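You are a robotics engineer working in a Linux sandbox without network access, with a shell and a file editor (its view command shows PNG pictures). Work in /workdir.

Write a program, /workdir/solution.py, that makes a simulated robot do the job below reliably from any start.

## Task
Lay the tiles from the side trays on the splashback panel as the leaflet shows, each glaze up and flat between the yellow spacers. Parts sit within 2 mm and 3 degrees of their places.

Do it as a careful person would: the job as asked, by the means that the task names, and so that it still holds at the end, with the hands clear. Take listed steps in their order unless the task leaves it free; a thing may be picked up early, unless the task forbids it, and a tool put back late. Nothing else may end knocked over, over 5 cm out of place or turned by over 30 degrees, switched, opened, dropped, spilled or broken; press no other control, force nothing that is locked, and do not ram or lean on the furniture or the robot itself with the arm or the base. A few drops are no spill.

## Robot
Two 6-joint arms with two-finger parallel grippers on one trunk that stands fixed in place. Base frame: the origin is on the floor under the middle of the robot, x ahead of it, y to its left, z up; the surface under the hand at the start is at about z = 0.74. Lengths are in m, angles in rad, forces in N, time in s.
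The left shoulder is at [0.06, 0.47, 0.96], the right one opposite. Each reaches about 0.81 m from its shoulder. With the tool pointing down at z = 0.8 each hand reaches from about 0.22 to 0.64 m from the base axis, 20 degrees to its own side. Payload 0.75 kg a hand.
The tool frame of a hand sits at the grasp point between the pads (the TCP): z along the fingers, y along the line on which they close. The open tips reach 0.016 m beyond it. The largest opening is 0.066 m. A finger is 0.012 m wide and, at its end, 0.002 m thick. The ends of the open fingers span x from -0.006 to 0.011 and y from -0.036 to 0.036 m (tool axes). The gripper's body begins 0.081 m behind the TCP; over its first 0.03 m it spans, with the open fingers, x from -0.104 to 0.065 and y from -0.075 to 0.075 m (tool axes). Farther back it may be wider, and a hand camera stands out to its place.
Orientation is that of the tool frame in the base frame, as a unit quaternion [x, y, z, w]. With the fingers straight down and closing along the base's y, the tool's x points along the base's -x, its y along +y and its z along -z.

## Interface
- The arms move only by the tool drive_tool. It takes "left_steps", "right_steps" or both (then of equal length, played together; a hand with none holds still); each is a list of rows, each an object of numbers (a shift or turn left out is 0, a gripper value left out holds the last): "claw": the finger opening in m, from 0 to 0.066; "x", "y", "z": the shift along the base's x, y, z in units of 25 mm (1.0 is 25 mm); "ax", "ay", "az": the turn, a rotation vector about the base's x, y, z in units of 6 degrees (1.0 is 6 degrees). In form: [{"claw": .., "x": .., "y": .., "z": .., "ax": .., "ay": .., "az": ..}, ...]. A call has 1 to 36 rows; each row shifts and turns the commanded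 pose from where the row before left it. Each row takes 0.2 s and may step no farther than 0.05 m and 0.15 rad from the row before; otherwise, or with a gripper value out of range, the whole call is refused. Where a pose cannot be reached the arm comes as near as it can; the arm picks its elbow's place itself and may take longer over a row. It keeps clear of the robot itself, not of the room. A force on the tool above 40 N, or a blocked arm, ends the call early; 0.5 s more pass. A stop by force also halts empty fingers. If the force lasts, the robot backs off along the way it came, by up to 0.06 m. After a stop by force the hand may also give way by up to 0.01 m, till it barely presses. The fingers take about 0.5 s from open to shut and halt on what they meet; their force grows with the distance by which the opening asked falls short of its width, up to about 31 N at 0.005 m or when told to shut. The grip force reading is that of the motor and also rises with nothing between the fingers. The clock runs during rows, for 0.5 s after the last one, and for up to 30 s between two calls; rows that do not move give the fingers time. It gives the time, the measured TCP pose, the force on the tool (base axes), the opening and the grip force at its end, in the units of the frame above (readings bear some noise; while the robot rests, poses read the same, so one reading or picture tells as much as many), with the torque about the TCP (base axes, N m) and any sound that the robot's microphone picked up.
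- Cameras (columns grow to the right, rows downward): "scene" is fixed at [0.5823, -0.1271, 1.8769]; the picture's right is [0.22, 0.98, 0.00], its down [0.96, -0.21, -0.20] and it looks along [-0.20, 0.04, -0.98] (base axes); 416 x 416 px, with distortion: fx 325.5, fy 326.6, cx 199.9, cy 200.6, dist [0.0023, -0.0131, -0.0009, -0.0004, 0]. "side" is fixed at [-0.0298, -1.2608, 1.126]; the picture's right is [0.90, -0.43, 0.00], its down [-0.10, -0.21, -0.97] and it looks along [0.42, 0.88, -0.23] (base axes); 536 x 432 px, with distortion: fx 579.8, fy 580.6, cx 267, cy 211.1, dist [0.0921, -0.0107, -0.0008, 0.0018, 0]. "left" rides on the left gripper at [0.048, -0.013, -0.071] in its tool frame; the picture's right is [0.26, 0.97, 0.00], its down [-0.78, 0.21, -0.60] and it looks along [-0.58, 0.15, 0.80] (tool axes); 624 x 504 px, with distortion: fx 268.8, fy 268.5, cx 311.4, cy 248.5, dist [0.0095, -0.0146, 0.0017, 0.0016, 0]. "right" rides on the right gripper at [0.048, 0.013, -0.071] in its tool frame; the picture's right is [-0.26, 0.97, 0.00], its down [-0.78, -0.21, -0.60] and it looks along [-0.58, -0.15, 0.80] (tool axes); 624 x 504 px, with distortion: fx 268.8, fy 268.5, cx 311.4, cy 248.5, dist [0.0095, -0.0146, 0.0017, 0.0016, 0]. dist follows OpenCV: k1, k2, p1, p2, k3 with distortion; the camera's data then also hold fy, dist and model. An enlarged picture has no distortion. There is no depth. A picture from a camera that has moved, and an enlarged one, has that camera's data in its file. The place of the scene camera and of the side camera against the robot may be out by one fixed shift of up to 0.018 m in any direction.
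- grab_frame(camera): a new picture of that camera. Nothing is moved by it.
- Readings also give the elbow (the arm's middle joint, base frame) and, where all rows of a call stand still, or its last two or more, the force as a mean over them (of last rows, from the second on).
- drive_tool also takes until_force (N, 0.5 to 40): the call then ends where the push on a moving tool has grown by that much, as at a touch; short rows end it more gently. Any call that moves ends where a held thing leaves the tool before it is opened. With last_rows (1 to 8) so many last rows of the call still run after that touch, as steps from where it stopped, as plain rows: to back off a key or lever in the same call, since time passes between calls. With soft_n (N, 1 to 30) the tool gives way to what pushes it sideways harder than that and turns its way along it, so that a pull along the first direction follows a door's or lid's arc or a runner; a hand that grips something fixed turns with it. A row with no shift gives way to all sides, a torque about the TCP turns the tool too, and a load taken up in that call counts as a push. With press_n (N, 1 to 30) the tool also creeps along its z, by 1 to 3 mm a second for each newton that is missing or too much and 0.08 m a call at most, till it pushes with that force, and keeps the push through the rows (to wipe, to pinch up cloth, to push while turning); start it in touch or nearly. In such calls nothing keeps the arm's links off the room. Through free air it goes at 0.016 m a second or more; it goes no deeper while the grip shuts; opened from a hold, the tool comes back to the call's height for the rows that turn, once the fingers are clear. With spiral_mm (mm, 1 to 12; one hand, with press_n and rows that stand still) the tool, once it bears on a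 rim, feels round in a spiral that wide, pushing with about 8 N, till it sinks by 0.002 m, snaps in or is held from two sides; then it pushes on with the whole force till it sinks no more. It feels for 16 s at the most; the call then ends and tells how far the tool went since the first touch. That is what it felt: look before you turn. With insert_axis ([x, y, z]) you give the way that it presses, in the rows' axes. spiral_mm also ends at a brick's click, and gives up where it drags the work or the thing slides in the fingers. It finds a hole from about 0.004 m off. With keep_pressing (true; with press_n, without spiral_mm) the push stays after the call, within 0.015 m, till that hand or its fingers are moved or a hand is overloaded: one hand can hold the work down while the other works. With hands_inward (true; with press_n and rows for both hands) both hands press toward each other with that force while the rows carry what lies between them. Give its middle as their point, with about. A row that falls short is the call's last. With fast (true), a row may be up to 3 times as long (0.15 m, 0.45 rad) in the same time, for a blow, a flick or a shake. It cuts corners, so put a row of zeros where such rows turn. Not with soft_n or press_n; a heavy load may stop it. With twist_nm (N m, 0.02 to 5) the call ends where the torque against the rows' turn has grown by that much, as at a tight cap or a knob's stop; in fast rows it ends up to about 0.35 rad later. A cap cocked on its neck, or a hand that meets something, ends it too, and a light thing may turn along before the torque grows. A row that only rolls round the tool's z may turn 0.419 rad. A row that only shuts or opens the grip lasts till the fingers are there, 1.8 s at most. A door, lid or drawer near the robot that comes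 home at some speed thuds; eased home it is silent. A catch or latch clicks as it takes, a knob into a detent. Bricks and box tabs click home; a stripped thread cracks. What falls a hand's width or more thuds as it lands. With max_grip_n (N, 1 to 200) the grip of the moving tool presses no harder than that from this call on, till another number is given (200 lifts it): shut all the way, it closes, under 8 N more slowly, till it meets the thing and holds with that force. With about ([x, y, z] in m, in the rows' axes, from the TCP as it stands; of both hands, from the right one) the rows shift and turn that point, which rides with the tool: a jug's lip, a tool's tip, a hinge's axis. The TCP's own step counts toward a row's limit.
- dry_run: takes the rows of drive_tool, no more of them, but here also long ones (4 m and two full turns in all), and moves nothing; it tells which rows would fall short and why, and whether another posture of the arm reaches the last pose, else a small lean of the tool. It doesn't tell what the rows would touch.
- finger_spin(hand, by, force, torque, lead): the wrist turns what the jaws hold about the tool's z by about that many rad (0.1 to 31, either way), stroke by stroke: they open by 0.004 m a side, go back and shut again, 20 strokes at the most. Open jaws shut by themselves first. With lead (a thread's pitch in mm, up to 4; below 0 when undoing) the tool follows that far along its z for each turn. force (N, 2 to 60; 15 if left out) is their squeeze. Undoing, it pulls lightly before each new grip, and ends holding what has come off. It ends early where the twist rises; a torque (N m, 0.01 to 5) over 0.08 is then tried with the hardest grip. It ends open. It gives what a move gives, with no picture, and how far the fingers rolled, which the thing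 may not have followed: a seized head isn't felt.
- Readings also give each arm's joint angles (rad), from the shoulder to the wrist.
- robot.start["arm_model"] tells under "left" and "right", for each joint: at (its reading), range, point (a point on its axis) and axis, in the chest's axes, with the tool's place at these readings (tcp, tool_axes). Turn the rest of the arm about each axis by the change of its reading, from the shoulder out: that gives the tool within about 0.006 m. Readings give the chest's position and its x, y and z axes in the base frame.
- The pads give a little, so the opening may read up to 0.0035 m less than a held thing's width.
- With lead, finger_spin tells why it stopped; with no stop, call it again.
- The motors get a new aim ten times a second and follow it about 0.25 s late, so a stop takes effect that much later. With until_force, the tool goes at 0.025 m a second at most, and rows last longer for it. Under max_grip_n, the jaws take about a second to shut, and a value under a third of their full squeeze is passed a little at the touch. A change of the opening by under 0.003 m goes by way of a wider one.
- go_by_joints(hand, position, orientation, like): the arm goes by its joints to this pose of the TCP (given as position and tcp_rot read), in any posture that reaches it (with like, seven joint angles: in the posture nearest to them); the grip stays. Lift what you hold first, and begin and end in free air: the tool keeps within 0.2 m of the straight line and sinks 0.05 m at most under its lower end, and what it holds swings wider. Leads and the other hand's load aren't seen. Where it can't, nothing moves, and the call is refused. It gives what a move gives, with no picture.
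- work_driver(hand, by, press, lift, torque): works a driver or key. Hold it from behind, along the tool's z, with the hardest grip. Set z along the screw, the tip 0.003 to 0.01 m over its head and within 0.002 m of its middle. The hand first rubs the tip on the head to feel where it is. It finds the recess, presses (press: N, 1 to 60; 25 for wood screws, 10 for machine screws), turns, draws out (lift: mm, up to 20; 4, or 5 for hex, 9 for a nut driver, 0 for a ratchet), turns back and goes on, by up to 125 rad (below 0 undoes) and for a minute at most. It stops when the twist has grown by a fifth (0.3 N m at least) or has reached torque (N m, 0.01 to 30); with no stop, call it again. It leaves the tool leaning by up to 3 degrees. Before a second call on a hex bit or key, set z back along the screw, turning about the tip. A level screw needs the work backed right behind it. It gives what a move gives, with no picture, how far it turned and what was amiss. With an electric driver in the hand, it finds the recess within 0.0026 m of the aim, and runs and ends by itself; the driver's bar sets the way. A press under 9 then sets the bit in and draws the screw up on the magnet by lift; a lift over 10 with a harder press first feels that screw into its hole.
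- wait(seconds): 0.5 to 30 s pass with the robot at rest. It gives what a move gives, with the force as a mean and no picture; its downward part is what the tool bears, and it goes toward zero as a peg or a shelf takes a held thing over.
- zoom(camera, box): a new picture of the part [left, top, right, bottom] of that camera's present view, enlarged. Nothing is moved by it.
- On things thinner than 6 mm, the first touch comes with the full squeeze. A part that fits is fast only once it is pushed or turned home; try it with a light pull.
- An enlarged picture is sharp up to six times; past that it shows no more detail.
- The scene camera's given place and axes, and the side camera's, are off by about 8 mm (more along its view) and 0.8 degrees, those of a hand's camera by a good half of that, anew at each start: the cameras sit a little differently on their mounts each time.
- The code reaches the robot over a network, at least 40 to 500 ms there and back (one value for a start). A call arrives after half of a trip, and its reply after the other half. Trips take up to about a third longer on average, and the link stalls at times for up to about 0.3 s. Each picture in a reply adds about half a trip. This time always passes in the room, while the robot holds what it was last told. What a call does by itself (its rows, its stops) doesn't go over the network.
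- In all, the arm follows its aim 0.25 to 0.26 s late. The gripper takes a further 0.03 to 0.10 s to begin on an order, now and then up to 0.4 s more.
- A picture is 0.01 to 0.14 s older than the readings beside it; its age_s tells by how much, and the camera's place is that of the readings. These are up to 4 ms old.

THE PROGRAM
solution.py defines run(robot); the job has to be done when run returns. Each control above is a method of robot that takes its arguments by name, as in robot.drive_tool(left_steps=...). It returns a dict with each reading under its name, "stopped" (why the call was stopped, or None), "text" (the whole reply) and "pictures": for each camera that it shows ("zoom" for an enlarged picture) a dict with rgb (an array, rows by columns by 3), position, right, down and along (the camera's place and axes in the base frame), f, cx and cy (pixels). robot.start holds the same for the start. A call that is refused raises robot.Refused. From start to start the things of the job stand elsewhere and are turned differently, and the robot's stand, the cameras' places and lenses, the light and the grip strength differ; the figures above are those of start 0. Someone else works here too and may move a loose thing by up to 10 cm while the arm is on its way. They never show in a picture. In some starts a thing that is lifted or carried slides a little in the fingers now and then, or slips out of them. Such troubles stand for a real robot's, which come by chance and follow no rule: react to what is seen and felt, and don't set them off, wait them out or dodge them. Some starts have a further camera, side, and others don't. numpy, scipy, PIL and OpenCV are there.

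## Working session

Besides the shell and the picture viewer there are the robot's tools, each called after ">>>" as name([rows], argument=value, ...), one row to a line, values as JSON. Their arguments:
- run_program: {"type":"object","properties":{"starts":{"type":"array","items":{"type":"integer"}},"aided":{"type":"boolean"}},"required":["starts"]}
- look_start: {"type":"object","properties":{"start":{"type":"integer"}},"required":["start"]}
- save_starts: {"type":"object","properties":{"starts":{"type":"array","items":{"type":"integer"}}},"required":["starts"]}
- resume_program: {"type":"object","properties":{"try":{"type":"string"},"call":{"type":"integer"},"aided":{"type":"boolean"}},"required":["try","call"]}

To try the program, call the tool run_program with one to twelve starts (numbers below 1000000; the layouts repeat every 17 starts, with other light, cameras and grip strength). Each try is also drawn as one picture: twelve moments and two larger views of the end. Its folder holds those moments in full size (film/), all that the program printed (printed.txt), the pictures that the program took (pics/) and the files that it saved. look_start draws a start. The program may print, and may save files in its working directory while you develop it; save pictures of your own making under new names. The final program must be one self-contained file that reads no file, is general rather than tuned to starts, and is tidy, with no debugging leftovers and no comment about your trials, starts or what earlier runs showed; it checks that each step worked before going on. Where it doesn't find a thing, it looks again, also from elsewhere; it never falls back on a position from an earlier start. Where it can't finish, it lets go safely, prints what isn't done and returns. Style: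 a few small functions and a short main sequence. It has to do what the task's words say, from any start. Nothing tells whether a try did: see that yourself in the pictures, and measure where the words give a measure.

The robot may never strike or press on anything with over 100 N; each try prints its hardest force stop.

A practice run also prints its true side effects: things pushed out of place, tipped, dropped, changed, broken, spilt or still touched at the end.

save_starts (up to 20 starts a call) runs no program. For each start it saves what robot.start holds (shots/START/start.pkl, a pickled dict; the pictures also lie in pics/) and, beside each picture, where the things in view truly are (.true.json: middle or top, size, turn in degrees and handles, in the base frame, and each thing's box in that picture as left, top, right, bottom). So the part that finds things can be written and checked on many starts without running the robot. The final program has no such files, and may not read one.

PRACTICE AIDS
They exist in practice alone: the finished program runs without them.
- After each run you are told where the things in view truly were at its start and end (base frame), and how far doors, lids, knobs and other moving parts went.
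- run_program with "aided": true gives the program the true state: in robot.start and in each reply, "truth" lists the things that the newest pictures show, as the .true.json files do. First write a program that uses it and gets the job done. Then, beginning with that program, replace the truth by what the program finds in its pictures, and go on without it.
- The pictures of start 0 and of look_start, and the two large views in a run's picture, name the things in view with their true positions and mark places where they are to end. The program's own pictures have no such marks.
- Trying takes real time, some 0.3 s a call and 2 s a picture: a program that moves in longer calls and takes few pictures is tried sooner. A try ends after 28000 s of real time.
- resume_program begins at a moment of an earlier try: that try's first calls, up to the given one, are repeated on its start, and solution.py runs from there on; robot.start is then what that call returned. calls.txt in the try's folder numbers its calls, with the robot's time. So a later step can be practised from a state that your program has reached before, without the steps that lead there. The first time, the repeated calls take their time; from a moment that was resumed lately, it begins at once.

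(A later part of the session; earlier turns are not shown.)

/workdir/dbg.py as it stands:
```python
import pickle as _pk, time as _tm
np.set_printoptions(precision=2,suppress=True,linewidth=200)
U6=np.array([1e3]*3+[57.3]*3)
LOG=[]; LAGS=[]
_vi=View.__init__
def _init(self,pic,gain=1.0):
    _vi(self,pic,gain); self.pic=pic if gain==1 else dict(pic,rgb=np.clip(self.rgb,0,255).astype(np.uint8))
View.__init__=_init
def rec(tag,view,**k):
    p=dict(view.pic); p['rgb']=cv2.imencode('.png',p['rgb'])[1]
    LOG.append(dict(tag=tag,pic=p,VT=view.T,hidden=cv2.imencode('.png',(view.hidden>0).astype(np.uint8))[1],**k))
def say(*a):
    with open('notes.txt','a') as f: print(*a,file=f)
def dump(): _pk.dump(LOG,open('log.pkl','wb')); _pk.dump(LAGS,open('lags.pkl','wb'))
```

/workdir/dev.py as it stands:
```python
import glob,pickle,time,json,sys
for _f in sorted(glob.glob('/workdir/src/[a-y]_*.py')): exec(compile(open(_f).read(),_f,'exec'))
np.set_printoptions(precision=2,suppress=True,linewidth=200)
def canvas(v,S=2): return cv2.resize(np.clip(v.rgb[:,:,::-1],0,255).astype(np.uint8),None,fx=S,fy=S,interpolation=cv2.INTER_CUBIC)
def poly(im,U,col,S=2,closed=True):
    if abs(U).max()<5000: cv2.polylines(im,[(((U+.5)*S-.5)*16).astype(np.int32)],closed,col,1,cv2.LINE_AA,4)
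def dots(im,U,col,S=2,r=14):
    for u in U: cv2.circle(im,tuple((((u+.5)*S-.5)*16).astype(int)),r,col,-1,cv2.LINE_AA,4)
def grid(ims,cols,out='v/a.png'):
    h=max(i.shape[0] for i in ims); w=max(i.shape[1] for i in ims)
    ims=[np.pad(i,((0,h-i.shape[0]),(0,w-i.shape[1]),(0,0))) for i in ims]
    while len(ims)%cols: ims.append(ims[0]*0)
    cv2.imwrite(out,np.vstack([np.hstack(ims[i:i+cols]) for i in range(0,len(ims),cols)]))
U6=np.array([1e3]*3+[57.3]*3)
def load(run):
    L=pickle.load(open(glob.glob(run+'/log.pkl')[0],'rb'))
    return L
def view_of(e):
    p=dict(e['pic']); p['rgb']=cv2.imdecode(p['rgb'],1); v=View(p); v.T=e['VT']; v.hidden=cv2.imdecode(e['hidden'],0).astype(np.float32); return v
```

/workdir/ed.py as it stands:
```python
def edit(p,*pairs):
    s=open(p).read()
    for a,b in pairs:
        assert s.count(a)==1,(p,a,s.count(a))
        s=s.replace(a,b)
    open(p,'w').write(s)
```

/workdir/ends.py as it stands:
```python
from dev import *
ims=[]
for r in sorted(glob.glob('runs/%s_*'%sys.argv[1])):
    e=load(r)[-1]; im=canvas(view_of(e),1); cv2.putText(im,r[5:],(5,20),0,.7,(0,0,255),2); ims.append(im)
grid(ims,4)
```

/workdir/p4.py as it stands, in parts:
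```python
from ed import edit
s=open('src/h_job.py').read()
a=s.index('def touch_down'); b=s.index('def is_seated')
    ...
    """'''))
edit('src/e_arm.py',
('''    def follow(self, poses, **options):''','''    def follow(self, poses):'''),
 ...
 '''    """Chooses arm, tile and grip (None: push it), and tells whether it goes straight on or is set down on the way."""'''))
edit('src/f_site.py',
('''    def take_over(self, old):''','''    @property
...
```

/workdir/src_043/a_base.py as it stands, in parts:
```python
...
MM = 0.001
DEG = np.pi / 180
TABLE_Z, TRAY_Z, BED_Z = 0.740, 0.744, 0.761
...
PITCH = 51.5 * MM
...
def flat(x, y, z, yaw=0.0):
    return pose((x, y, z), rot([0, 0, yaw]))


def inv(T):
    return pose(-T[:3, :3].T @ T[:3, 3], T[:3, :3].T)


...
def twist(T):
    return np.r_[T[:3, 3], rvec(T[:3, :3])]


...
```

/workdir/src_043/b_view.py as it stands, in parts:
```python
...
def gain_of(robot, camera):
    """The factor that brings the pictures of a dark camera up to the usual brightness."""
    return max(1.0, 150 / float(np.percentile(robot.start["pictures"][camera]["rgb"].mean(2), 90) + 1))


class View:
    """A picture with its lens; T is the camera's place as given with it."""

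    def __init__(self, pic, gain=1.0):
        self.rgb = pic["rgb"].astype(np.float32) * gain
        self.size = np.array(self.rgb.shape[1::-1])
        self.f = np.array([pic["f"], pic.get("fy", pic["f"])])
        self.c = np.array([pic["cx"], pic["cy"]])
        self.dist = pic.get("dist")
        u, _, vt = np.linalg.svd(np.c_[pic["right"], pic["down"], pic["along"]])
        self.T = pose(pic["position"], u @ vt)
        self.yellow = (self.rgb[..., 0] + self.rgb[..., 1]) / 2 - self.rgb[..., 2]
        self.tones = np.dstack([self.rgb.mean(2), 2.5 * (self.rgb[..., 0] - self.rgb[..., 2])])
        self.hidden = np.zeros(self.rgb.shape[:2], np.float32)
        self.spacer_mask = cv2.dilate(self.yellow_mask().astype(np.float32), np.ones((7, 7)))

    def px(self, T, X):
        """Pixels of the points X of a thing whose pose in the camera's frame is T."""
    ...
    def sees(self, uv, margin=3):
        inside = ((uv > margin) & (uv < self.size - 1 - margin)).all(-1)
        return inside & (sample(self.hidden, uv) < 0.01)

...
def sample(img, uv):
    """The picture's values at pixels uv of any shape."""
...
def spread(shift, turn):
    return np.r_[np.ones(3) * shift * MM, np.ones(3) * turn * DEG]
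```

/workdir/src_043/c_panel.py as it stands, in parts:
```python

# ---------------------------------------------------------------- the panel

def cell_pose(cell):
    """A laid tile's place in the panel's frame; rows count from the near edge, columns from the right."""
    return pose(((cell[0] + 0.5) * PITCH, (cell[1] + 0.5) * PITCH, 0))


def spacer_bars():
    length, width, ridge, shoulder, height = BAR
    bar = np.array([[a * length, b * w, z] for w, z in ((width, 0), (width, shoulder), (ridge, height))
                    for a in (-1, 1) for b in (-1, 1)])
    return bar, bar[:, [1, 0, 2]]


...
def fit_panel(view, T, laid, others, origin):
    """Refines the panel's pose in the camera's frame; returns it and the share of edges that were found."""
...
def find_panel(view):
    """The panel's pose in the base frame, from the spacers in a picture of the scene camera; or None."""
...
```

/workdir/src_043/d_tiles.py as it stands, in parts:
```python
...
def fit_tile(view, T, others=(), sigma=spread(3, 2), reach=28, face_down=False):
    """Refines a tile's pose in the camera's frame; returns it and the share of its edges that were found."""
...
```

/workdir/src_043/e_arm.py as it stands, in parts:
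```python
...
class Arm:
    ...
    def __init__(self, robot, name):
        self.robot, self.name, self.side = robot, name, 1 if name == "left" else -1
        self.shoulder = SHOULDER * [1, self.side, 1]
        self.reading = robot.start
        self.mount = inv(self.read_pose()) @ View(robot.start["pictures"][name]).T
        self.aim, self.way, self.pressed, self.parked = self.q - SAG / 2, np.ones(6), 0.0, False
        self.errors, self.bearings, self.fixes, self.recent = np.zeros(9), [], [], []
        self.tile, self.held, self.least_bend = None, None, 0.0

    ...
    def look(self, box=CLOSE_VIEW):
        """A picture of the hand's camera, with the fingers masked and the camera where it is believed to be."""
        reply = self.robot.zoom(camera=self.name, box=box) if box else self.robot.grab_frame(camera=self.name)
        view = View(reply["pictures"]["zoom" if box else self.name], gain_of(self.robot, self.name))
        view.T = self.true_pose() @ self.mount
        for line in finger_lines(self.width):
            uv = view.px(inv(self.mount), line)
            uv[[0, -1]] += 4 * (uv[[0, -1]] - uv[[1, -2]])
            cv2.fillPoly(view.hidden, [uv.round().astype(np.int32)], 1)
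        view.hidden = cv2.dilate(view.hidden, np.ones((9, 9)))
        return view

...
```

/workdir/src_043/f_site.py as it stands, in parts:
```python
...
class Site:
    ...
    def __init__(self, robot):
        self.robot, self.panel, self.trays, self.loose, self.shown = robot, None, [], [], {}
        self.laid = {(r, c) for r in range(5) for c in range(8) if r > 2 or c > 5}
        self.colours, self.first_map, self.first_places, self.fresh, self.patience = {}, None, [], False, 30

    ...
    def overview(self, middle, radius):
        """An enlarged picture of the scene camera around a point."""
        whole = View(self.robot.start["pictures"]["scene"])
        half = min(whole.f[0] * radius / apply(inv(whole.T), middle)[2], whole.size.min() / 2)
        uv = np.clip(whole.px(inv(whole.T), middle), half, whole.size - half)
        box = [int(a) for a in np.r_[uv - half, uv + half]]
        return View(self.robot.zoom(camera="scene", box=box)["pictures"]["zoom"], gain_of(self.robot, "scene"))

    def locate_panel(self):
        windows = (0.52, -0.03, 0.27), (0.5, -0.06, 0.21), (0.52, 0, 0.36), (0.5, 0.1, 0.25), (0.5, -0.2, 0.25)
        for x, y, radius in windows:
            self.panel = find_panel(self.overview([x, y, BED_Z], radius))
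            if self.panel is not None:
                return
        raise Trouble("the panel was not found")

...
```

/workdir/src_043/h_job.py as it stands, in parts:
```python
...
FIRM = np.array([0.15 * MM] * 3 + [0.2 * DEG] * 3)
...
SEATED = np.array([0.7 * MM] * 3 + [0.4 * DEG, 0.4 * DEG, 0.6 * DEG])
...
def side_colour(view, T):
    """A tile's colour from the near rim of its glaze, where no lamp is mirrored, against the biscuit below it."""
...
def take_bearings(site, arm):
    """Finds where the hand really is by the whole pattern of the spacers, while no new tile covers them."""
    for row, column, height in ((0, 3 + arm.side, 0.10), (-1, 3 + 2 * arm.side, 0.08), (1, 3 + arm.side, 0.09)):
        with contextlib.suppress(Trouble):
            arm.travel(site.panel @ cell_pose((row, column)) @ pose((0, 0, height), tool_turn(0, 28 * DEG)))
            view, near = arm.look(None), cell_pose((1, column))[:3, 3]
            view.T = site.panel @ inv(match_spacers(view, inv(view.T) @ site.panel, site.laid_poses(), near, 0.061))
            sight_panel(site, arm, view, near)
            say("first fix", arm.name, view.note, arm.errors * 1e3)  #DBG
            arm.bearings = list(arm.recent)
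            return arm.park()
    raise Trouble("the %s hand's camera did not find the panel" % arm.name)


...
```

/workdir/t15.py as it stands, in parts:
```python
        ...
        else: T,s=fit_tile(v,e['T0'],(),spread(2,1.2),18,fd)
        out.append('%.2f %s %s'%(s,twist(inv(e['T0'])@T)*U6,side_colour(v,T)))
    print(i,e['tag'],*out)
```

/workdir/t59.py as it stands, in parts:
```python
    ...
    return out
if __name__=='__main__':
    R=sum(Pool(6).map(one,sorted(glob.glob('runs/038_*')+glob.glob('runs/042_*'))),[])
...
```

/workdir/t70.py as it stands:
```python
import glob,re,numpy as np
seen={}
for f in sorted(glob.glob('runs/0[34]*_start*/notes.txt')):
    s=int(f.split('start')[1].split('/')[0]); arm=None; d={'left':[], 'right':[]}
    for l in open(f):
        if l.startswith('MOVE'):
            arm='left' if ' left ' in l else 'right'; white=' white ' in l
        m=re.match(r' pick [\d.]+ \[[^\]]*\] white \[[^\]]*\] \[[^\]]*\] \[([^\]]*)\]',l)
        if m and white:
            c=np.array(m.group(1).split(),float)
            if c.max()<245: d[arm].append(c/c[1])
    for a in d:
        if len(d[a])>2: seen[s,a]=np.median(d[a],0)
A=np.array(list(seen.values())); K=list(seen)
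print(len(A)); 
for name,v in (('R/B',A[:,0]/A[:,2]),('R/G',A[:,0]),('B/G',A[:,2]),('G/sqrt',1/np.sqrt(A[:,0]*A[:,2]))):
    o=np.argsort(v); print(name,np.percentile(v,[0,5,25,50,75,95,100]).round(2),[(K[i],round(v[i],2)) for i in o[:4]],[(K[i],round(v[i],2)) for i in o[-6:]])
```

```bash
cd /workdir && sed -i 's/arm=None;/arm=None; white=False;/' t70.py && python3 t70.py; ls shots | tr '\n' ' '; cat mk.sh final.sh
```

```text
93
R/B [0.79 0.94 1.   1.04 1.07 1.12 1.52] [((102, 'right'), np.float64(0.79)), ((96, 'right'), np.float64(0.88)), ((102, 'left'), np.float64(0.88)), ((114, 'right'), np.float64(0.92))] [((92, 'right'), np.float64(1.11)), ((66, 'right'), np.float64(1.13)), ((140, 'right'), np.float64(1.16)), ((110, 'left'), np.float64(1.18)), ((135, 'right'), np.float64(1.19)), ((134, 'left'), np.float64(1.52))]
R/G [0.84 0.93 0.96 0.98 1.   1.04 1.27] [((102, 'right'), np.float64(0.84)), ((102, 'left'), np.float64(0.89)), ((96, 'right'), np.float64(0.89)), ((114, 'right'), np.float64(0.92))] [((132, 'left'), np.float64(1.03)), ((137, 'right'), np.float64(1.04)), ((140, 'right'), np.float64(1.05)), ((135, 'right'), np.float64(1.06)), ((110, 'left'), np.float64(1.06)), ((134, 'left'), np.float64(1.27))]
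B/G [0.84 0.91 0.93 0.95 0.96 1.   1.06] [((134, 'left'), np.float64(0.84)), ((135, 'right'), np.float64(0.9)), ((110, 'left'), np.float64(0.9)), ((140, 'right'), np.float64(0.9))] [((107, 'left'), np.float64(1.0)), ((96, 'left'), np.float64(1.0)), ((114, 'right'), np.float64(1.01)), ((102, 'left'), np.float64(1.01)), ((96, 'right'), np.float64(1.02)), ((102, 'right'), np.float64(1.06))]
G/sqrt [0.97 1.02 1.03 1.04 1.04 1.05 1.06] [((134, 'left'), np.float64(0.97)), ((107, 'left'), np.float64(1.0)), ((60, 'left'), np.float64(1.01)), ((108, 'left'), np.float64(1.01))] [((109, 'right'), np.float64(1.05)), ((109, 'left'), np.float64(1.05)), ((74, 'right'), np.float64(1.06)), ((102, 'left'), np.float64(1.06)), ((102, 'right'), np.float64(1.06)), ((140, 'left'), np.float64(1.06))]
0 1 10 1001 1002 1003 1004 1005 1006 1007 1008 1009 1010 1011 1012 1013 1014 1015 1016 1017 1018 1019 1020 1021 1022 1023 1024 1025 1026 1027 1028 1029 1030 1031 1032 1033 1034 1035 1036 1037 1038 1039 1040 1041 1042 1043 1044 1045 1046 1047 1048 1049 1050 1051 1052 1053 1054 1055 1056 1057 1058 1059 11 12 13 14 15 16 2 3 4 45 5 6 7 8 9 #!/bin/bash
cd /workdir; cat src/[a-y]_*.py dbg.py $@ > solution.py; python3 -m py_compile solution.py
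#!/bin/bash
cd /workdir; cat src/[a-y]_*.py | grep -v '#DBG$' | sed 's/^#REL//' > ${1:-solution.py}; python3 -m py_compile ${1:-solution.py}
```

```bash
cd /workdir && ls runs/043_start134/pics | grep png | head -14 | tr '\n' ' '; cat runs/043_start134/pics/000_left.json; ls shots/1001 shots/1001/pics; du -sh runs shots; df -h . | tail -1
```

```text
000_left.png 000_right.png 000_scene.png 000_side.png 009_zoom.png 013_zoom.png 015_zoom.png 018_right.png 025_zoom.png 027_zoom.png 030_left.png 034_zoom.png 035_zoom.png 036_zoom.png {"position": [0.2289, 0.0678, 1.1484], "right": [-0.2537, 0.9671, 0.017], "down": [0.7807, 0.1943, 0.5939], "along": [0.5711, 0.1639, -0.8044], "f": 268.8, "cx": 311.4, "cy": 248.5, "fy": 268.5, "dist": [0.0095, -0.0146, 0.0017, 0.0016, 0], "model": "radial", "age_s": 0.046}shots/1001:
pics
start.pkl

shots/1001/pics:
000_left.json
000_left.png
000_left.true.json
000_right.json
000_right.png
000_right.true.json
000_scene.json
000_scene.png
000_scene.true.json
000_side.json
000_side.png
000_side.true.json
16G	runs
342M	shots
/dev/vda        252G   18G   64G  22% /
```

>>> save_starts(starts=[2001,2002,2003,2004,2005,2006,2007,2008,2009,2010,2011,2012,2013,2014,2015,2016,2017,2018,2019,2020])

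```text
shots/2001: start.pkl, pics/000_scene.true.json, pics/000_right.true.json, pics/000_left.true.json, pics/000_side.true.json
shots/2002: start.pkl, pics/000_scene.true.json, pics/000_right.true.json, pics/000_left.true.json, pics/000_side.true.json
shots/2003: start.pkl, pics/000_scene.true.json, pics/000_right.true.json, pics/000_left.true.json, pics/000_side.true.json
shots/2004: start.pkl, pics/000_scene.true.json, pics/000_right.true.json, pics/000_left.true.json, pics/000_side.true.json
shots/2005: start.pkl, pics/000_scene.true.json, pics/000_right.true.json, pics/000_left.true.json, pics/000_side.true.json
shots/2006: start.pkl, pics/000_scene.true.json, pics/000_right.true.json, pics/000_left.true.json, pics/000_side.true.json
shots/2007: start.pkl, pics/000_scene.true.json, pics/000_right.true.json, pics/000_left.true.json, pics/000_side.true.json
shots/2008: start.pkl, pics/000_scene.true.json, pics/000_right.true.json, pics/000_left.true.json, pics/000_side.true.json
shots/2009: start.pkl, pics/000_scene.true.json, pics/000_right.true.json, pics/000_left.true.json, pics/000_side.true.json
shots/2010: start.pkl, pics/000_scene.true.json, pics/000_right.true.json, pics/000_left.true.json, pics/000_side.true.json
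shots/2011: start.pkl, pics/000_scene.true.json, pics/000_right.true.json, pics/000_left.true.json, pics/000_side.true.json
shots/2012: start.pkl, pics/000_scene.true.json, pics/000_right.true.json, pics/000_left.true.json, pics/000_side.true.json
shots/2013: start.pkl, pics/000_scene.true.json, pics/000_right.true.json, pics/000_left.true.json, pics/000_side.true.json
shots/2014: start.pkl, pics/000_scene.true.json, pics/000_right.true.json, pics/000_left.true.json, pics/000_side.true.json
shots/2015: start.pkl, pics/000_scene.true.json, pics/000_right.true.json, pics/000_left.true.json, pics/000_side.true.json
shots/2016: start.pkl, pics/000_scene.true.json, pics/000_right.true.json, pics/000_left.true.json, pics/000_side.true.json
shots/2017: start.pkl, pics/000_scene.true.json, pics/000_right.true.json, pics/000_left.true.json, pics/000_side.true.json
shots/2018: start.pkl, pics/000_scene.true.json, pics/000_right.true.json, pics/000_left.true.json, pics/000_side.true.json
shots/2019: start.pkl, pics/000_scene.true.json, pics/000_right.true.json, pics/000_left.true.json, pics/000_side.true.json
shots/2020: start.pkl, pics/000_scene.true.json, pics/000_right.true.json, pics/000_left.true.json, pics/000_side.true.json
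```

```bash
cd /workdir && cat > t71.py <<'E'
from dev import *
import os,re
def pic(f):
    p=json.load(open(f[:-4]+'.json')); p['rgb']=cv2.imread(f)[:,:,::-1].copy(); return p
def tint(view,T,half=0.08):
    grid=np.linspace(-half,half,40); uv=view.px(T,[[x,y,0] for x in grid for y in grid])
    c=sample(view.rgb,uv[view.sees(uv)])+1
    c=c[c.mean(1)<=np.median(c.mean(1))]
    return np.median(c/c[:,1:2],0), np.median(c.mean(1))
def noise(rgb):
    g=rgb[...,1].astype(np.float32); k=np.array([[1,-2,1],[-2,4,-2],[1,-2,1]],np.float32)
    return np.median(abs(cv2.filter2D(g,-1,k)))/6/0.6745, np.median(abs(g-cv2.GaussianBlur(g,(0,0),2)))/.6745
if __name__=='__main__':
  R={}
  for d in sorted(glob.glob('runs/0[234]*_start*')):
    s=int(d.split('start')[1]); 
    if not os.path.exists(d+'/notes.txt'): continue
    l=open(d+'/notes.txt').readline()
    if not l.startswith('panel'): continue
    a=np.array(l[l.index('[')+1:l.index(']')].split(),float); P=flat(*a[:3]*MM,a[5]*DEG)
    for cam in ('left','right'):
        fs=sorted(glob.glob(d+'/pics/0[0-5]?_%s.png'%cam))
        if len(fs)<2: continue
        v=View(pic(fs[1])); T=inv(v.T)@P@cell_pose((1,3+(1 if cam=='left' else -1)))
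        try: t,b=tint(v,T,0.06)
        except Exception as e: continue
        R[s,cam]=np.r_[t[[0,2]],b,noise(v.rgb)]
    v=View(pic(d+'/pics/000_scene.png')); t,b=tint(v,inv(v.T)@flat(.52,-.03,BED_Z),0.06); R[s,'scene']=np.r_[t[[0,2]],b,noise(v.rgb)]
  pickle.dump(R,open('/tmp/tints.pkl','wb'))
  for cam in ('left','right','scene'):
    K=[k for k in R if k[1]==cam]; A=np.array([R[k] for k in K]); print(cam,len(K))
    for name,v in (('R/G',A[:,0]),('B/G',A[:,1]),('R/B',A[:,0]/A[:,1]),('bright',A[:,2]),('noise',A[:,3]),('noise2',A[:,4])):
        o=np.argsort(v); print(' ',name,np.percentile(v,[0,5,25,50,75,95,100]).round(2),[K[i][0] for i in o[:3]],[K[i][0] for i in o[-3:]])
E
python3 t71.py
```

```text
Traceback (most recent call last):
  File "/workdir/t71.py", line 28, in <module>
    v=View(pic(d+'/pics/000_scene.png')); t,b=tint(v,inv(v.T)@flat(.52,-.03,BED_Z),0.06); R[s,'scene']=np.r_[t[[0,2]],b,noise(v.rgb)]
           ~~~^^^^^^^^^^^^^^^^^^^^^^^^^
  File "/workdir/t71.py", line 4, in pic
    p=json.load(open(f[:-4]+'.json')); p['rgb']=cv2.imread(f)[:,:,::-1].copy(); return p
                ~~~~^^^^^^^^^^^^^^^^
FileNotFoundError: [Errno 2] No such file or directory: 'runs/020_start17/pics/000_scene.json'
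```

```bash
cd /workdir && sed -i "s#if not os.path.exists(d+'/notes.txt'): continue#if not os.path.exists(d+'/notes.txt') or not os.path.exists(d+'/pics/000_scene.json'): continue#" t71.py && python3 t71.py
```

```text
left 51
  R/G [0.93 0.95 0.97 0.99 1.02 1.05 1.32] [54, 80, 83] [57, 110, 134]
  B/G [0.76 0.84 0.86 0.88 0.89 0.91 0.93] [134, 110, 57] [83, 96, 107]
  R/B [1.02 1.04 1.09 1.13 1.16 1.25 1.72] [54, 83, 96] [57, 110, 134]
  bright [ 78.23  85.7   96.21 102.29 108.66 115.99 124.75] [127, 116, 82] [106, 98, 77]
  noise [0.49 0.49 0.74 0.99 1.24 1.48 1.73] [92, 96, 99] [45, 132, 100]
  noise2 [2.8  3.   3.76 4.36 4.98 5.94 6.16] [92, 124, 110] [100, 132, 45]
right 51
  R/G [0.83 0.94 0.97 0.99 1.02 1.06 1.08] [102, 96, 114] [137, 140, 135]
  B/G [0.82 0.84 0.86 0.88 0.9  0.93 1.  ] [135, 140, 66] [114, 96, 102]
  R/B [0.84 1.01 1.1  1.13 1.18 1.25 1.31] [102, 96, 114] [66, 140, 135]
  bright [ 54.25  89.46  99.03 104.41 111.49 120.75 135.99] [66, 137, 127] [54, 60, 141]
  noise [0.49 0.49 0.74 0.99 0.99 1.61 1.73] [102, 142, 73] [113, 115, 57]
  noise2 [2.41 2.98 3.91 4.6  5.06 6.5  7.25] [66, 136, 77] [113, 127, 115]
scene 51
  R/G [0.88 0.93 0.97 1.   1.01 1.06 1.15] [80, 142, 104] [116, 103, 117]
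  B/G [0.83 0.87 0.89 0.91 0.92 0.95 0.98] [117, 57, 116] [54, 80, 142]
  R/B [0.9  1.   1.06 1.1  1.13 1.2  1.38] [80, 142, 111] [103, 116, 117]
  bright [ 52.31  84.03 134.26 145.12 161.2  171.68 195.51] [45, 116, 103] [101, 60, 96]
  noise [0.49 0.49 0.74 0.74 1.24 1.48 1.73] [57, 124, 60] [136, 73, 117]
  noise2 [1.27 1.55 1.95 2.41 2.97 3.8  4.15] [45, 57, 124] [109, 117, 96]
```

```bash
cd /workdir && python3 - <<'E'
from ed import edit
edit('src/b_view.py',
('''        self.rgb = pic["rgb"].astype(np.float32) * gain
''','''        rgb = pic["rgb"].astype(np.float32) * np.float32(gain)
        self.rgb = np.where(pic["rgb"] > 250, rgb.max(2, keepdims=True), rgb)
'''),
('''    """A picture with its lens; T is the camera's place as given with it."""''',
 '''    """A picture with its lens, its glare kept white whatever the gain; T is the camera's place as given with it."""'''))
edit('src/c_panel.py',
('''def spacer_bars():''','''def white_balance(view, place):
    """The gains that take the colour cast out of a picture, from the panel's grey bed around a place."""
    grid = np.linspace(-PITCH, PITCH, 40)
    uv = view.px(inv(view.T) @ place, [[x, y, 0] for x in grid for y in grid])
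    colours = np.r_[sample(view.rgb, uv[view.sees(uv)]) + 1, [BED_TINT]]
    light = colours.mean(1)
    return BED_TINT / np.median((colours / light[:, None])[light <= np.median(light)], 0)


def spacer_bars():'''),
('''# ---------------------------------------------------------------- the panel

''','''# ---------------------------------------------------------------- the panel

BED_TINT = np.array([1.04, 1.04, 0.92])


'''))
edit('src/e_arm.py',
('''        self.reading = robot.start
''','''        self.reading, self.gain = robot.start, gain_of(robot, name)
'''),
('gain_of(self.robot, self.name))','self.gain)'))
edit('src/f_site.py',
('''        self.laid = {(r, c) for r in range(5) for c in range(8) if r > 2 or c > 5}
''','''        self.laid, self.gain = {(r, c) for r in range(5) for c in range(8) if r > 2 or c > 5}, gain_of(robot, "scene")
'''),
('gain_of(self.robot, "scene"))','self.gain)'),
('''            self.panel = find_panel(self.overview([x, y, BED_Z], radius))
''','''            self.gain = self.gain * white_balance(self.overview([x, y, BED_Z], radius), flat(x, y, BED_Z))
            self.panel = find_panel(self.overview([x, y, BED_Z], radius))
'''))
edit('src/h_job.py',
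('''            view, near = arm.look(None), cell_pose((1, column))[:3, 3]
''','''            arm.gain = arm.gain * white_balance(arm.look(None), site.panel @ cell_pose((1, column)))
            view, near = arm.look(None), cell_pose((1, column))[:3, 3]
'''),
('''view.note, arm.errors * 1e3)  #DBG''','''view.note, arm.errors * 1e3, "gain", arm.gain, site.gain)  #DBG'''))
edit('dbg.py',('if gain==1 else','if np.all(gain==1) else'))
E
cat > t72.py <<'E'
from dev import *
from t71 import pic
run=sys.argv[1]; L=load(run)
l=open(run+'/notes.txt').readline(); a=np.array(l[l.index('[')+1:l.index(']')].split(),float); P=flat(*a[:3]*MM,a[5]*DEG)
G={}
for cam,c in (('left',4),('right',2)):
    v=View(pic(sorted(glob.glob(run+'/pics/0[0-5]?_%s.png'%cam))[1])); G[cam]=white_balance(v,P@cell_pose((1,c))); print(cam,G[cam])
cam=sys.argv[2]
def vo(e,g):
    p=dict(e['pic']); p['rgb']=cv2.imdecode(p['rgb'],1); v=View(p,g); v.T=e['VT']; v.hidden=cv2.imdecode(e['hidden'],0).astype(np.float32); return v
for i in map(int,sys.argv[3:]):
    e=L[i]; out=[]
    for g in (1,G[cam]):
        v=vo(e,g)
        if e['tag']=='laid':
            C=cell_pose(e['cell']); pan,sp=fit_panel(v,e['T'],e['laid'],[C],C[:3,3]); nb=[inv(C)@T for T in e['laid']]
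            T,s=fit_tile(v,pan@C,nb,SEATED,10); out.append('panel %.2f tile %.2f tilt %.2f %s'%(sp,s,fit_tile(v,pan@C,nb,spread(3,4))[1],twist(inv(pan@C)@T)*U6))
        elif e['tag']=='lay':
            T,s=fit_tile(v,e['H'],(),FIRM,6); out.append('%.2f'%s)
        else:
            T,s=fit_tile(v,e['T0'],(),spread(2,1.2),18); out.append('%.2f %s %s'%(s,side_colour(v,T),twist(inv(e['T'])@T)*U6))
    print(i,e['tag'],' | '.join(out))
E
python3 t72.py runs/043_start134 left 69 70 71 72 73 74 75 91 121 178
```

```text
left [0.81 1.06 1.24]
right [1.04 0.99 0.96]
69 pick 0.71 white [ 0.83 -0.01 -0.09  0.05  0.69  0.02] | 1.00 white [ 0.8  -0.02 -0.12  0.1   0.61  0.12]
70 pick 0.74 white [ 1.1  -0.01 -0.05 -0.01  0.84 -0.04] | 0.99 white [ 0.93 -0.03 -0.04  0.03  0.73  0.11]
71 held 0.54 white [ 0.22 -0.01 -0.12  0.05 -0.11  0.12] | 0.93 white [ 0.32  0.01  0.27 -0.01  0.93  0.1 ]
72 lay 0.50 | 0.99
73 lay 0.63 | 0.89
74 lay 0.47 | 0.54
75 laid panel 0.78 tile 0.67 tilt 0.67 [ 0.58  0.43 -0.07  0.02  0.16 -0.08] | panel 0.91 tile 0.97 tilt 0.98 [ 0.5   0.4  -0.04  0.04  0.21 -0.06]
91 laid panel 0.80 tile 0.66 tilt 0.66 [ 0.54  0.42 -0.06  0.04  0.18 -0.1 ] | panel 0.94 tile 1.00 tilt 1.00 [ 0.51  0.42 -0.09  0.04  0.23 -0.05]
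121 laid panel 0.80 tile 0.68 tilt 0.67 [ 0.71  0.45 -0.01  0.02  0.1  -0.11] | panel 0.91 tile 0.96 tilt 0.96 [ 0.72  0.46 -0.03  0.01  0.18 -0.05]
178 laid panel 0.73 tile 0.67 tilt 0.68 [-0.18 -0.06 -0.04 -0.01  0.09  0.16] | panel 0.84 tile 0.97 tilt 0.97 [-0.26 -0.07 -0.03 -0.05  0.02  0.24]
```

>>> save_starts(starts=[2021,2022,2023,2024,2025,2026,2027,2028,2029,2030,2031,2032,2033,2034,2035,2036,2037,2038,2039,2040])

```text
shots/2021: start.pkl, pics/000_scene.true.json, pics/000_right.true.json, pics/000_left.true.json, pics/000_side.true.json
shots/2022: start.pkl, pics/000_scene.true.json, pics/000_right.true.json, pics/000_left.true.json, pics/000_side.true.json
shots/2023: start.pkl, pics/000_scene.true.json, pics/000_right.true.json, pics/000_left.true.json, pics/000_side.true.json
shots/2024: start.pkl, pics/000_scene.true.json, pics/000_right.true.json, pics/000_left.true.json, pics/000_side.true.json
shots/2025: start.pkl, pics/000_scene.true.json, pics/000_right.true.json, pics/000_left.true.json, pics/000_side.true.json
shots/2026: start.pkl, pics/000_scene.true.json, pics/000_right.true.json, pics/000_left.true.json, pics/000_side.true.json
shots/2027: start.pkl, pics/000_scene.true.json, pics/000_right.true.json, pics/000_left.true.json, pics/000_side.true.json
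shots/2028: start.pkl, pics/000_scene.true.json, pics/000_right.true.json, pics/000_left.true.json, pics/000_side.true.json
shots/2029: start.pkl, pics/000_scene.true.json, pics/000_right.true.json, pics/000_left.true.json, pics/000_side.true.json
shots/2030: start.pkl, pics/000_scene.true.json, pics/000_right.true.json, pics/000_left.true.json, pics/000_side.true.json
shots/2031: start.pkl, pics/000_scene.true.json, pics/000_right.true.json, pics/000_left.true.json, pics/000_side.true.json
shots/2032: start.pkl, pics/000_scene.true.json, pics/000_right.true.json, pics/000_left.true.json, pics/000_side.true.json
shots/2033: start.pkl, pics/000_scene.true.json, pics/000_right.true.json, pics/000_left.true.json, pics/000_side.true.json
shots/2034: start.pkl, pics/000_scene.true.json, pics/000_right.true.json, pics/000_left.true.json, pics/000_side.true.json
shots/2035: start.pkl, pics/000_scene.true.json, pics/000_right.true.json, pics/000_left.true.json, pics/000_side.true.json
shots/2036: start.pkl, pics/000_scene.true.json, pics/000_right.true.json, pics/000_left.true.json, pics/000_side.true.json
shots/2037: start.pkl, pics/000_scene.true.json, pics/000_right.true.json, pics/000_left.true.json, pics/000_side.true.json
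shots/2038: start.pkl, pics/000_scene.true.json, pics/000_right.true.json, pics/000_left.true.json, pics/000_side.true.json
shots/2039: start.pkl, pics/000_scene.true.json, pics/000_right.true.json, pics/000_left.true.json, pics/000_side.true.json
shots/2040: start.pkl, pics/000_scene.true.json, pics/000_right.true.json, pics/000_left.true.json, pics/000_side.true.json
```

>>> save_starts(starts=[2041,2042,2043,2044,2045,2046,2047,2048,2049,2050,2051,2052,2053,2054,2055,2056,2057,2058,2059,2060])

```text
shots/2041: start.pkl, pics/000_scene.true.json, pics/000_right.true.json, pics/000_left.true.json, pics/000_side.true.json
shots/2042: start.pkl, pics/000_scene.true.json, pics/000_right.true.json, pics/000_left.true.json, pics/000_side.true.json
shots/2043: start.pkl, pics/000_scene.true.json, pics/000_right.true.json, pics/000_left.true.json, pics/000_side.true.json
shots/2044: start.pkl, pics/000_scene.true.json, pics/000_right.true.json, pics/000_left.true.json, pics/000_side.true.json
shots/2045: start.pkl, pics/000_scene.true.json, pics/000_right.true.json, pics/000_left.true.json, pics/000_side.true.json
shots/2046: start.pkl, pics/000_scene.true.json, pics/000_right.true.json, pics/000_left.true.json, pics/000_side.true.json
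shots/2047: start.pkl, pics/000_scene.true.json, pics/000_right.true.json, pics/000_left.true.json, pics/000_side.true.json
shots/2048: start.pkl, pics/000_scene.true.json, pics/000_right.true.json, pics/000_left.true.json, pics/000_side.true.json
shots/2049: start.pkl, pics/000_scene.true.json, pics/000_right.true.json, pics/000_left.true.json, pics/000_side.true.json
shots/2050: start.pkl, pics/000_scene.true.json, pics/000_right.true.json, pics/000_left.true.json, pics/000_side.true.json
shots/2051: start.pkl, pics/000_scene.true.json, pics/000_right.true.json, pics/000_left.true.json, pics/000_side.true.json
shots/2052: start.pkl, pics/000_scene.true.json, pics/000_right.true.json, pics/000_left.true.json, pics/000_side.true.json
shots/2053: start.pkl, pics/000_scene.true.json, pics/000_right.true.json, pics/000_left.true.json, pics/000_side.true.json
shots/2054: start.pkl, pics/000_scene.true.json, pics/000_right.true.json, pics/000_left.true.json, pics/000_side.true.json
shots/2055: start.pkl, pics/000_scene.true.json, pics/000_right.true.json, pics/000_left.true.json, pics/000_side.true.json
shots/2056: start.pkl, pics/000_scene.true.json, pics/000_right.true.json, pics/000_left.true.json, pics/000_side.true.json
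shots/2057: start.pkl, pics/000_scene.true.json, pics/000_right.true.json, pics/000_left.true.json, pics/000_side.true.json
shots/2058: start.pkl, pics/000_scene.true.json, pics/000_right.true.json, pics/000_left.true.json, pics/000_side.true.json
shots/2059: start.pkl, pics/000_scene.true.json, pics/000_right.true.json, pics/000_left.true.json, pics/000_side.true.json
shots/2060: start.pkl, pics/000_scene.true.json, pics/000_right.true.json, pics/000_left.true.json, pics/000_side.true.json
```

>>> save_starts(starts=[2061,2062,2063,2064,2065,2066,2067,2068,2069,2070,2071,2072,2073,2074,2075,2076,2077,2078,2079,2080])

```text
shots/2061: start.pkl, pics/000_scene.true.json, pics/000_right.true.json, pics/000_left.true.json, pics/000_side.true.json
shots/2062: start.pkl, pics/000_scene.true.json, pics/000_right.true.json, pics/000_left.true.json, pics/000_side.true.json
shots/2063: start.pkl, pics/000_scene.true.json, pics/000_right.true.json, pics/000_left.true.json, pics/000_side.true.json
shots/2064: start.pkl, pics/000_scene.true.json, pics/000_right.true.json, pics/000_left.true.json, pics/000_side.true.json
shots/2065: start.pkl, pics/000_scene.true.json, pics/000_right.true.json, pics/000_left.true.json, pics/000_side.true.json
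shots/2066: start.pkl, pics/000_scene.true.json, pics/000_right.true.json, pics/000_left.true.json, pics/000_side.true.json
shots/2067: start.pkl, pics/000_scene.true.json, pics/000_right.true.json, pics/000_left.true.json, pics/000_side.true.json
shots/2068: start.pkl, pics/000_scene.true.json, pics/000_right.true.json, pics/000_left.true.json, pics/000_side.true.json
shots/2069: start.pkl, pics/000_scene.true.json, pics/000_right.true.json, pics/000_left.true.json, pics/000_side.true.json
shots/2070: start.pkl, pics/000_scene.true.json, pics/000_right.true.json, pics/000_left.true.json, pics/000_side.true.json
shots/2071: start.pkl, pics/000_scene.true.json, pics/000_right.true.json, pics/000_left.true.json, pics/000_side.true.json
shots/2072: start.pkl, pics/000_scene.true.json, pics/000_right.true.json, pics/000_left.true.json, pics/000_side.true.json
shots/2073: start.pkl, pics/000_scene.true.json, pics/000_right.true.json, pics/000_left.true.json, pics/000_side.true.json
shots/2074: start.pkl, pics/000_scene.true.json, pics/000_right.true.json, pics/000_left.true.json, pics/000_side.true.json
shots/2075: start.pkl, pics/000_scene.true.json, pics/000_right.true.json, pics/000_left.true.json, pics/000_side.true.json
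shots/2076: start.pkl, pics/000_scene.true.json, pics/000_right.true.json, pics/000_left.true.json, pics/000_side.true.json
shots/2077: start.pkl, pics/000_scene.true.json, pics/000_right.true.json, pics/000_left.true.json, pics/000_side.true.json
shots/2078: start.pkl, pics/000_scene.true.json, pics/000_right.true.json, pics/000_left.true.json, pics/000_side.true.json
shots/2079: start.pkl, pics/000_scene.true.json, pics/000_right.true.json, pics/000_left.true.json, pics/000_side.true.json
shots/2080: start.pkl, pics/000_scene.true.json, pics/000_right.true.json, pics/000_left.true.json, pics/000_side.true.json
```

>>> save_starts(starts=[2081,2082,2083,2084,2085,2086,2087,2088,2089,2090,2091,2092,2093,2094,2095,2096,2097,2098,2099,2100])

```text
shots/2081: start.pkl, pics/000_scene.true.json, pics/000_right.true.json, pics/000_left.true.json, pics/000_side.true.json
shots/2082: start.pkl, pics/000_scene.true.json, pics/000_right.true.json, pics/000_left.true.json, pics/000_side.true.json
shots/2083: start.pkl, pics/000_scene.true.json, pics/000_right.true.json, pics/000_left.true.json, pics/000_side.true.json
shots/2084: start.pkl, pics/000_scene.true.json, pics/000_right.true.json, pics/000_left.true.json, pics/000_side.true.json
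shots/2085: start.pkl, pics/000_scene.true.json, pics/000_right.true.json, pics/000_left.true.json, pics/000_side.true.json
shots/2086: start.pkl, pics/000_scene.true.json, pics/000_right.true.json, pics/000_left.true.json, pics/000_side.true.json
shots/2087: start.pkl, pics/000_scene.true.json, pics/000_right.true.json, pics/000_left.true.json, pics/000_side.true.json
shots/2088: start.pkl, pics/000_scene.true.json, pics/000_right.true.json, pics/000_left.true.json, pics/000_side.true.json
shots/2089: start.pkl, pics/000_scene.true.json, pics/000_right.true.json, pics/000_left.true.json, pics/000_side.true.json
shots/2090: start.pkl, pics/000_scene.true.json, pics/000_right.true.json, pics/000_left.true.json, pics/000_side.true.json
shots/2091: start.pkl, pics/000_scene.true.json, pics/000_right.true.json, pics/000_left.true.json, pics/000_side.true.json
shots/2092: start.pkl, pics/000_scene.true.json, pics/000_right.true.json, pics/000_left.true.json, pics/000_side.true.json
shots/2093: start.pkl, pics/000_scene.true.json, pics/000_right.true.json, pics/000_left.true.json, pics/000_side.true.json
shots/2094: start.pkl, pics/000_scene.true.json, pics/000_right.true.json, pics/000_left.true.json, pics/000_side.true.json
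shots/2095: start.pkl, pics/000_scene.true.json, pics/000_right.true.json, pics/000_left.true.json, pics/000_side.true.json
shots/2096: start.pkl, pics/000_scene.true.json, pics/000_right.true.json, pics/000_left.true.json, pics/000_side.true.json
shots/2097: start.pkl, pics/000_scene.true.json, pics/000_right.true.json, pics/000_left.true.json, pics/000_side.true.json
shots/2098: start.pkl, pics/000_scene.true.json, pics/000_right.true.json, pics/000_left.true.json, pics/000_side.true.json
shots/2099: start.pkl, pics/000_scene.true.json, pics/000_right.true.json, pics/000_left.true.json, pics/000_side.true.json
shots/2100: start.pkl, pics/000_scene.true.json, pics/000_right.true.json, pics/000_left.true.json, pics/000_side.true.json
```

>>> save_starts(starts=[2101,2102,2103,2104,2105,2106,2107,2108,2109,2110,2111,2112,2113,2114,2115,2116,2117,2118,2119,2120])

```text
shots/2101: start.pkl, pics/000_scene.true.json, pics/000_right.true.json, pics/000_left.true.json, pics/000_side.true.json
shots/2102: start.pkl, pics/000_scene.true.json, pics/000_right.true.json, pics/000_left.true.json, pics/000_side.true.json
shots/2103: start.pkl, pics/000_scene.true.json, pics/000_right.true.json, pics/000_left.true.json, pics/000_side.true.json
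shots/2104: start.pkl, pics/000_scene.true.json, pics/000_right.true.json, pics/000_left.true.json, pics/000_side.true.json
shots/2105: start.pkl, pics/000_scene.true.json, pics/000_right.true.json, pics/000_left.true.json, pics/000_side.true.json
shots/2106: start.pkl, pics/000_scene.true.json, pics/000_right.true.json, pics/000_left.true.json, pics/000_side.true.json
shots/2107: start.pkl, pics/000_scene.true.json, pics/000_right.true.json, pics/000_left.true.json, pics/000_side.true.json
shots/2108: start.pkl, pics/000_scene.true.json, pics/000_right.true.json, pics/000_left.true.json, pics/000_side.true.json
shots/2109: start.pkl, pics/000_scene.true.json, pics/000_right.true.json, pics/000_left.true.json, pics/000_side.true.json
shots/2110: start.pkl, pics/000_scene.true.json, pics/000_right.true.json, pics/000_left.true.json, pics/000_side.true.json
shots/2111: start.pkl, pics/000_scene.true.json, pics/000_right.true.json, pics/000_left.true.json, pics/000_side.true.json
shots/2112: start.pkl, pics/000_scene.true.json, pics/000_right.true.json, pics/000_left.true.json, pics/000_side.true.json
shots/2113: start.pkl, pics/000_scene.true.json, pics/000_right.true.json, pics/000_left.true.json, pics/000_side.true.json
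shots/2114: start.pkl, pics/000_scene.true.json, pics/000_right.true.json, pics/000_left.true.json, pics/000_side.true.json
shots/2115: start.pkl, pics/000_scene.true.json, pics/000_right.true.json, pics/000_left.true.json, pics/000_side.true.json
shots/2116: start.pkl, pics/000_scene.true.json, pics/000_right.true.json, pics/000_left.true.json, pics/000_side.true.json
shots/2117: start.pkl, pics/000_scene.true.json, pics/000_right.true.json, pics/000_left.true.json, pics/000_side.true.json
shots/2118: start.pkl, pics/000_scene.true.json, pics/000_right.true.json, pics/000_left.true.json, pics/000_side.true.json
shots/2119: start.pkl, pics/000_scene.true.json, pics/000_right.true.json, pics/000_left.true.json, pics/000_side.true.json
shots/2120: start.pkl, pics/000_scene.true.json, pics/000_right.true.json, pics/000_left.true.json, pics/000_side.true.json
```

>>> save_starts(starts=[2121,2122,2123,2124,2125,2126,2127,2128,2129,2130,2131,2132,2133,2134,2135,2136,2137,2138,2139,2140])

```text
shots/2121: start.pkl, pics/000_scene.true.json, pics/000_right.true.json, pics/000_left.true.json, pics/000_side.true.json
shots/2122: start.pkl, pics/000_scene.true.json, pics/000_right.true.json, pics/000_left.true.json, pics/000_side.true.json
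shots/2123: start.pkl, pics/000_scene.true.json, pics/000_right.true.json, pics/000_left.true.json, pics/000_side.true.json
shots/2124: start.pkl, pics/000_scene.true.json, pics/000_right.true.json, pics/000_left.true.json, pics/000_side.true.json
shots/2125: start.pkl, pics/000_scene.true.json, pics/000_right.true.json, pics/000_left.true.json, pics/000_side.true.json
shots/2126: start.pkl, pics/000_scene.true.json, pics/000_right.true.json, pics/000_left.true.json, pics/000_side.true.json
shots/2127: start.pkl, pics/000_scene.true.json, pics/000_right.true.json, pics/000_left.true.json, pics/000_side.true.json
shots/2128: start.pkl, pics/000_scene.true.json, pics/000_right.true.json, pics/000_left.true.json, pics/000_side.true.json
shots/2129: start.pkl, pics/000_scene.true.json, pics/000_right.true.json, pics/000_left.true.json, pics/000_side.true.json
shots/2130: start.pkl, pics/000_scene.true.json, pics/000_right.true.json, pics/000_left.true.json, pics/000_side.true.json
shots/2131: start.pkl, pics/000_scene.true.json, pics/000_right.true.json, pics/000_left.true.json, pics/000_side.true.json
shots/2132: start.pkl, pics/000_scene.true.json, pics/000_right.true.json, pics/000_left.true.json, pics/000_side.true.json
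shots/2133: start.pkl, pics/000_scene.true.json, pics/000_right.true.json, pics/000_left.true.json, pics/000_side.true.json
shots/2134: start.pkl, pics/000_scene.true.json, pics/000_right.true.json, pics/000_left.true.json, pics/000_side.true.json
shots/2135: start.pkl, pics/000_scene.true.json, pics/000_right.true.json, pics/000_left.true.json, pics/000_side.true.json
shots/2136: start.pkl, pics/000_scene.true.json, pics/000_right.true.json, pics/000_left.true.json, pics/000_side.true.json
shots/2137: start.pkl, pics/000_scene.true.json, pics/000_right.true.json, pics/000_left.true.json, pics/000_side.true.json
shots/2138: start.pkl, pics/000_scene.true.json, pics/000_right.true.json, pics/000_left.true.json, pics/000_side.true.json
shots/2139: start.pkl, pics/000_scene.true.json, pics/000_right.true.json, pics/000_left.true.json, pics/000_side.true.json
shots/2140: start.pkl, pics/000_scene.true.json, pics/000_right.true.json, pics/000_left.true.json, pics/000_side.true.json
```

```bash
cd /workdir && cat > t73.py <<'E'
from t71 import *
R={}
ds={int(d.split('/')[1]):d for d in glob.glob('shots/*')}
for d in sorted(glob.glob('runs/0*_start*')):
    if os.path.exists(d+'/pics/000_scene.json'): ds[int(d.split('start')[1])]=d
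for s,d in ds.items():
    for cam in ('left','right','scene'):
        p=pic(d+'/pics/000_%s.png'%cam); v=View(p); raw=p['rgb'].astype(np.float32)
        t=1/white_balance(v,flat(.5,-.03,BED_Z))
        g=cv2.GaussianBlur(raw[...,1],(0,0),0.01) if 0 else raw[...,1]
        def grad(g): return np.hypot(cv2.Sobel(g,-1,1,0,ksize=1),cv2.Sobel(g,-1,0,1,ksize=1))
        a=np.percentile(grad(g),99.5)/np.percentile(grad(cv2.GaussianBlur(g,(0,0),2)),99.5)
        R[s,cam]=t[0]/t[2], t[1]/np.sqrt(t[0]*t[2]), np.percentile(raw.mean(2),90), (raw.min(2)>250).mean(), a, noise(raw)[0]/np.percentile(raw.mean(2),90)*100
pickle.dump(R,open('/tmp/cams.pkl','wb'))
for cam in ('left','right','scene'):
    K=[k for k in R if k[1]==cam]; A=np.array([R[k] for k in K]); print(cam,len(K))
    for j,name in enumerate(('R/B','green','p90','sat','sharp','noise')):
        v=A[:,j]; o=np.argsort(v); print(' ',name,np.percentile(v,[5,50,95]).round(2),' '.join('%d:%.2f'%(K[i][0],v[i]) for i in o[:4]),'|',' '.join('%d:%.2f'%(K[i][0],v[i]) for i in o[-4:]))
E
python3 t73.py
```

```text
left 277
  R/B [0.79 0.91 1.05] 2031:0.71 2045:0.76 2004:0.77 96:0.77 | 110:1.13 2125:1.16 1004:1.18 134:1.48
  green [0.98 1.   1.07] 134:0.94 2065:0.96 1004:0.96 1052:0.96 | 2005:1.14 2027:1.15 2015:1.15 2:1.15
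  p90 [169.93 201.67 234.07] 2125:146.33 2084:156.33 116:160.67 2120:162.00 | 99:248.67 2038:249.67 1014:251.67 2049:253.33
  sat [0.   0.   0.08] 2094:0.00 127:0.00 141:0.00 124:0.00 | 1014:0.09 99:0.09 2038:0.09 2049:0.11
  sharp [2.02 2.67 3.36] 16:1.90 116:1.90 125:1.90 1036:1.91 | 82:3.48 136:3.50 2104:3.52 142:3.53
  noise [0.22 0.36 0.64] 99:0.20 1025:0.20 2035:0.20 77:0.20 | 2070:0.74 2092:0.76 3:0.76 2053:0.80
right 277
  R/B [0.8  0.95 1.06] 102:0.64 96:0.68 1033:0.74 2118:0.75 | 135:1.11 10:1.11 140:1.13 2119:1.14
  green [0.99 1.03 1.14] 128:0.98 2132:0.98 2058:0.98 2016:0.98 | 1031:1.16 121:1.16 2103:1.16 45:1.17
  p90 [161.53 190.   220.8 ] 66:102.33 1058:145.33 1002:148.67 122:153.33 | 1033:243.33 2111:246.33 1016:247.33 2090:253.00
  sat [0.   0.   0.05] 2094:0.00 2100:0.00 1039:0.00 140:0.00 | 1055:0.07 2045:0.07 1016:0.09 2090:0.09
  sharp [1.91 2.45 3.12] 2044:1.69 120:1.72 2106:1.73 1035:1.74 | 2087:3.25 57:3.26 2069:3.32 2047:3.38
  noise [0.23 0.38 0.69] 2111:0.20 1033:0.20 2045:0.22 2019:0.22 | 2018:0.78 2095:0.80 9:0.83 1027:0.88
scene 277
  R/B [0.88 0.97 1.05] 80:0.79 142:0.81 2013:0.82 2126:0.83 | 2079:1.12 1014:1.12 117:1.21 2090:1.25
  green [0.97 0.99 1.01] 103:0.95 1034:0.95 1:0.95 1023:0.95 | 104:1.02 1052:1.02 2139:1.04 2035:1.05
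  p90 [142.67 167.67 196.67] 45:56.00 2138:128.67 2085:134.67 2084:135.67 | 2001:211.00 2010:211.00 54:221.33 1:225.00
  sat [0.   0.   0.02] 121:0.00 123:0.00 125:0.00 124:0.00 | 1:0.04 2010:0.04 2001:0.05 2045:0.06
  sharp [2.93 3.63 4.58] 2114:2.74 89:2.81 1020:2.81 119:2.82 | 111:4.70 14:4.71 1059:4.74 1001:5.06
  noise [0.33 0.5  0.85] 1:0.22 60:0.26 2102:0.26 2006:0.27 | 1006:0.96 2033:0.98 1044:1.00 2057:1.05
```

```bash
cd /workdir && ./mk.sh && python3 ends.py 043 && cat res.sh
```

```text
#!/bin/bash
# res.sh run "cell": notes of the fill that ended with this RESULT
python3 - "$@" <<'P'
import sys,re
L=open('runs/%s/notes.txt'%sys.argv[1].replace('_','_start')).read().split('\n')
idx=[i for i,l in enumerate(L) if l.startswith('RESULT')]
k=[j for j,i in enumerate(idx) if L[i].startswith('RESULT '+sys.argv[2])][0]
a=idx[k-1]+1 if k else 0
out=[re.sub(r'\[ ','[',re.sub(' +',' ',l))[:int(sys.argv[4]) if len(sys.argv)>4 else 140] for l in L[a:idx[k]+1]]
n=int(sys.argv[3]) if len(sys.argv)>3 else 40
print('\n'.join(out[:n]+(['...',out[-1]] if len(out)>n else [])))
P
```

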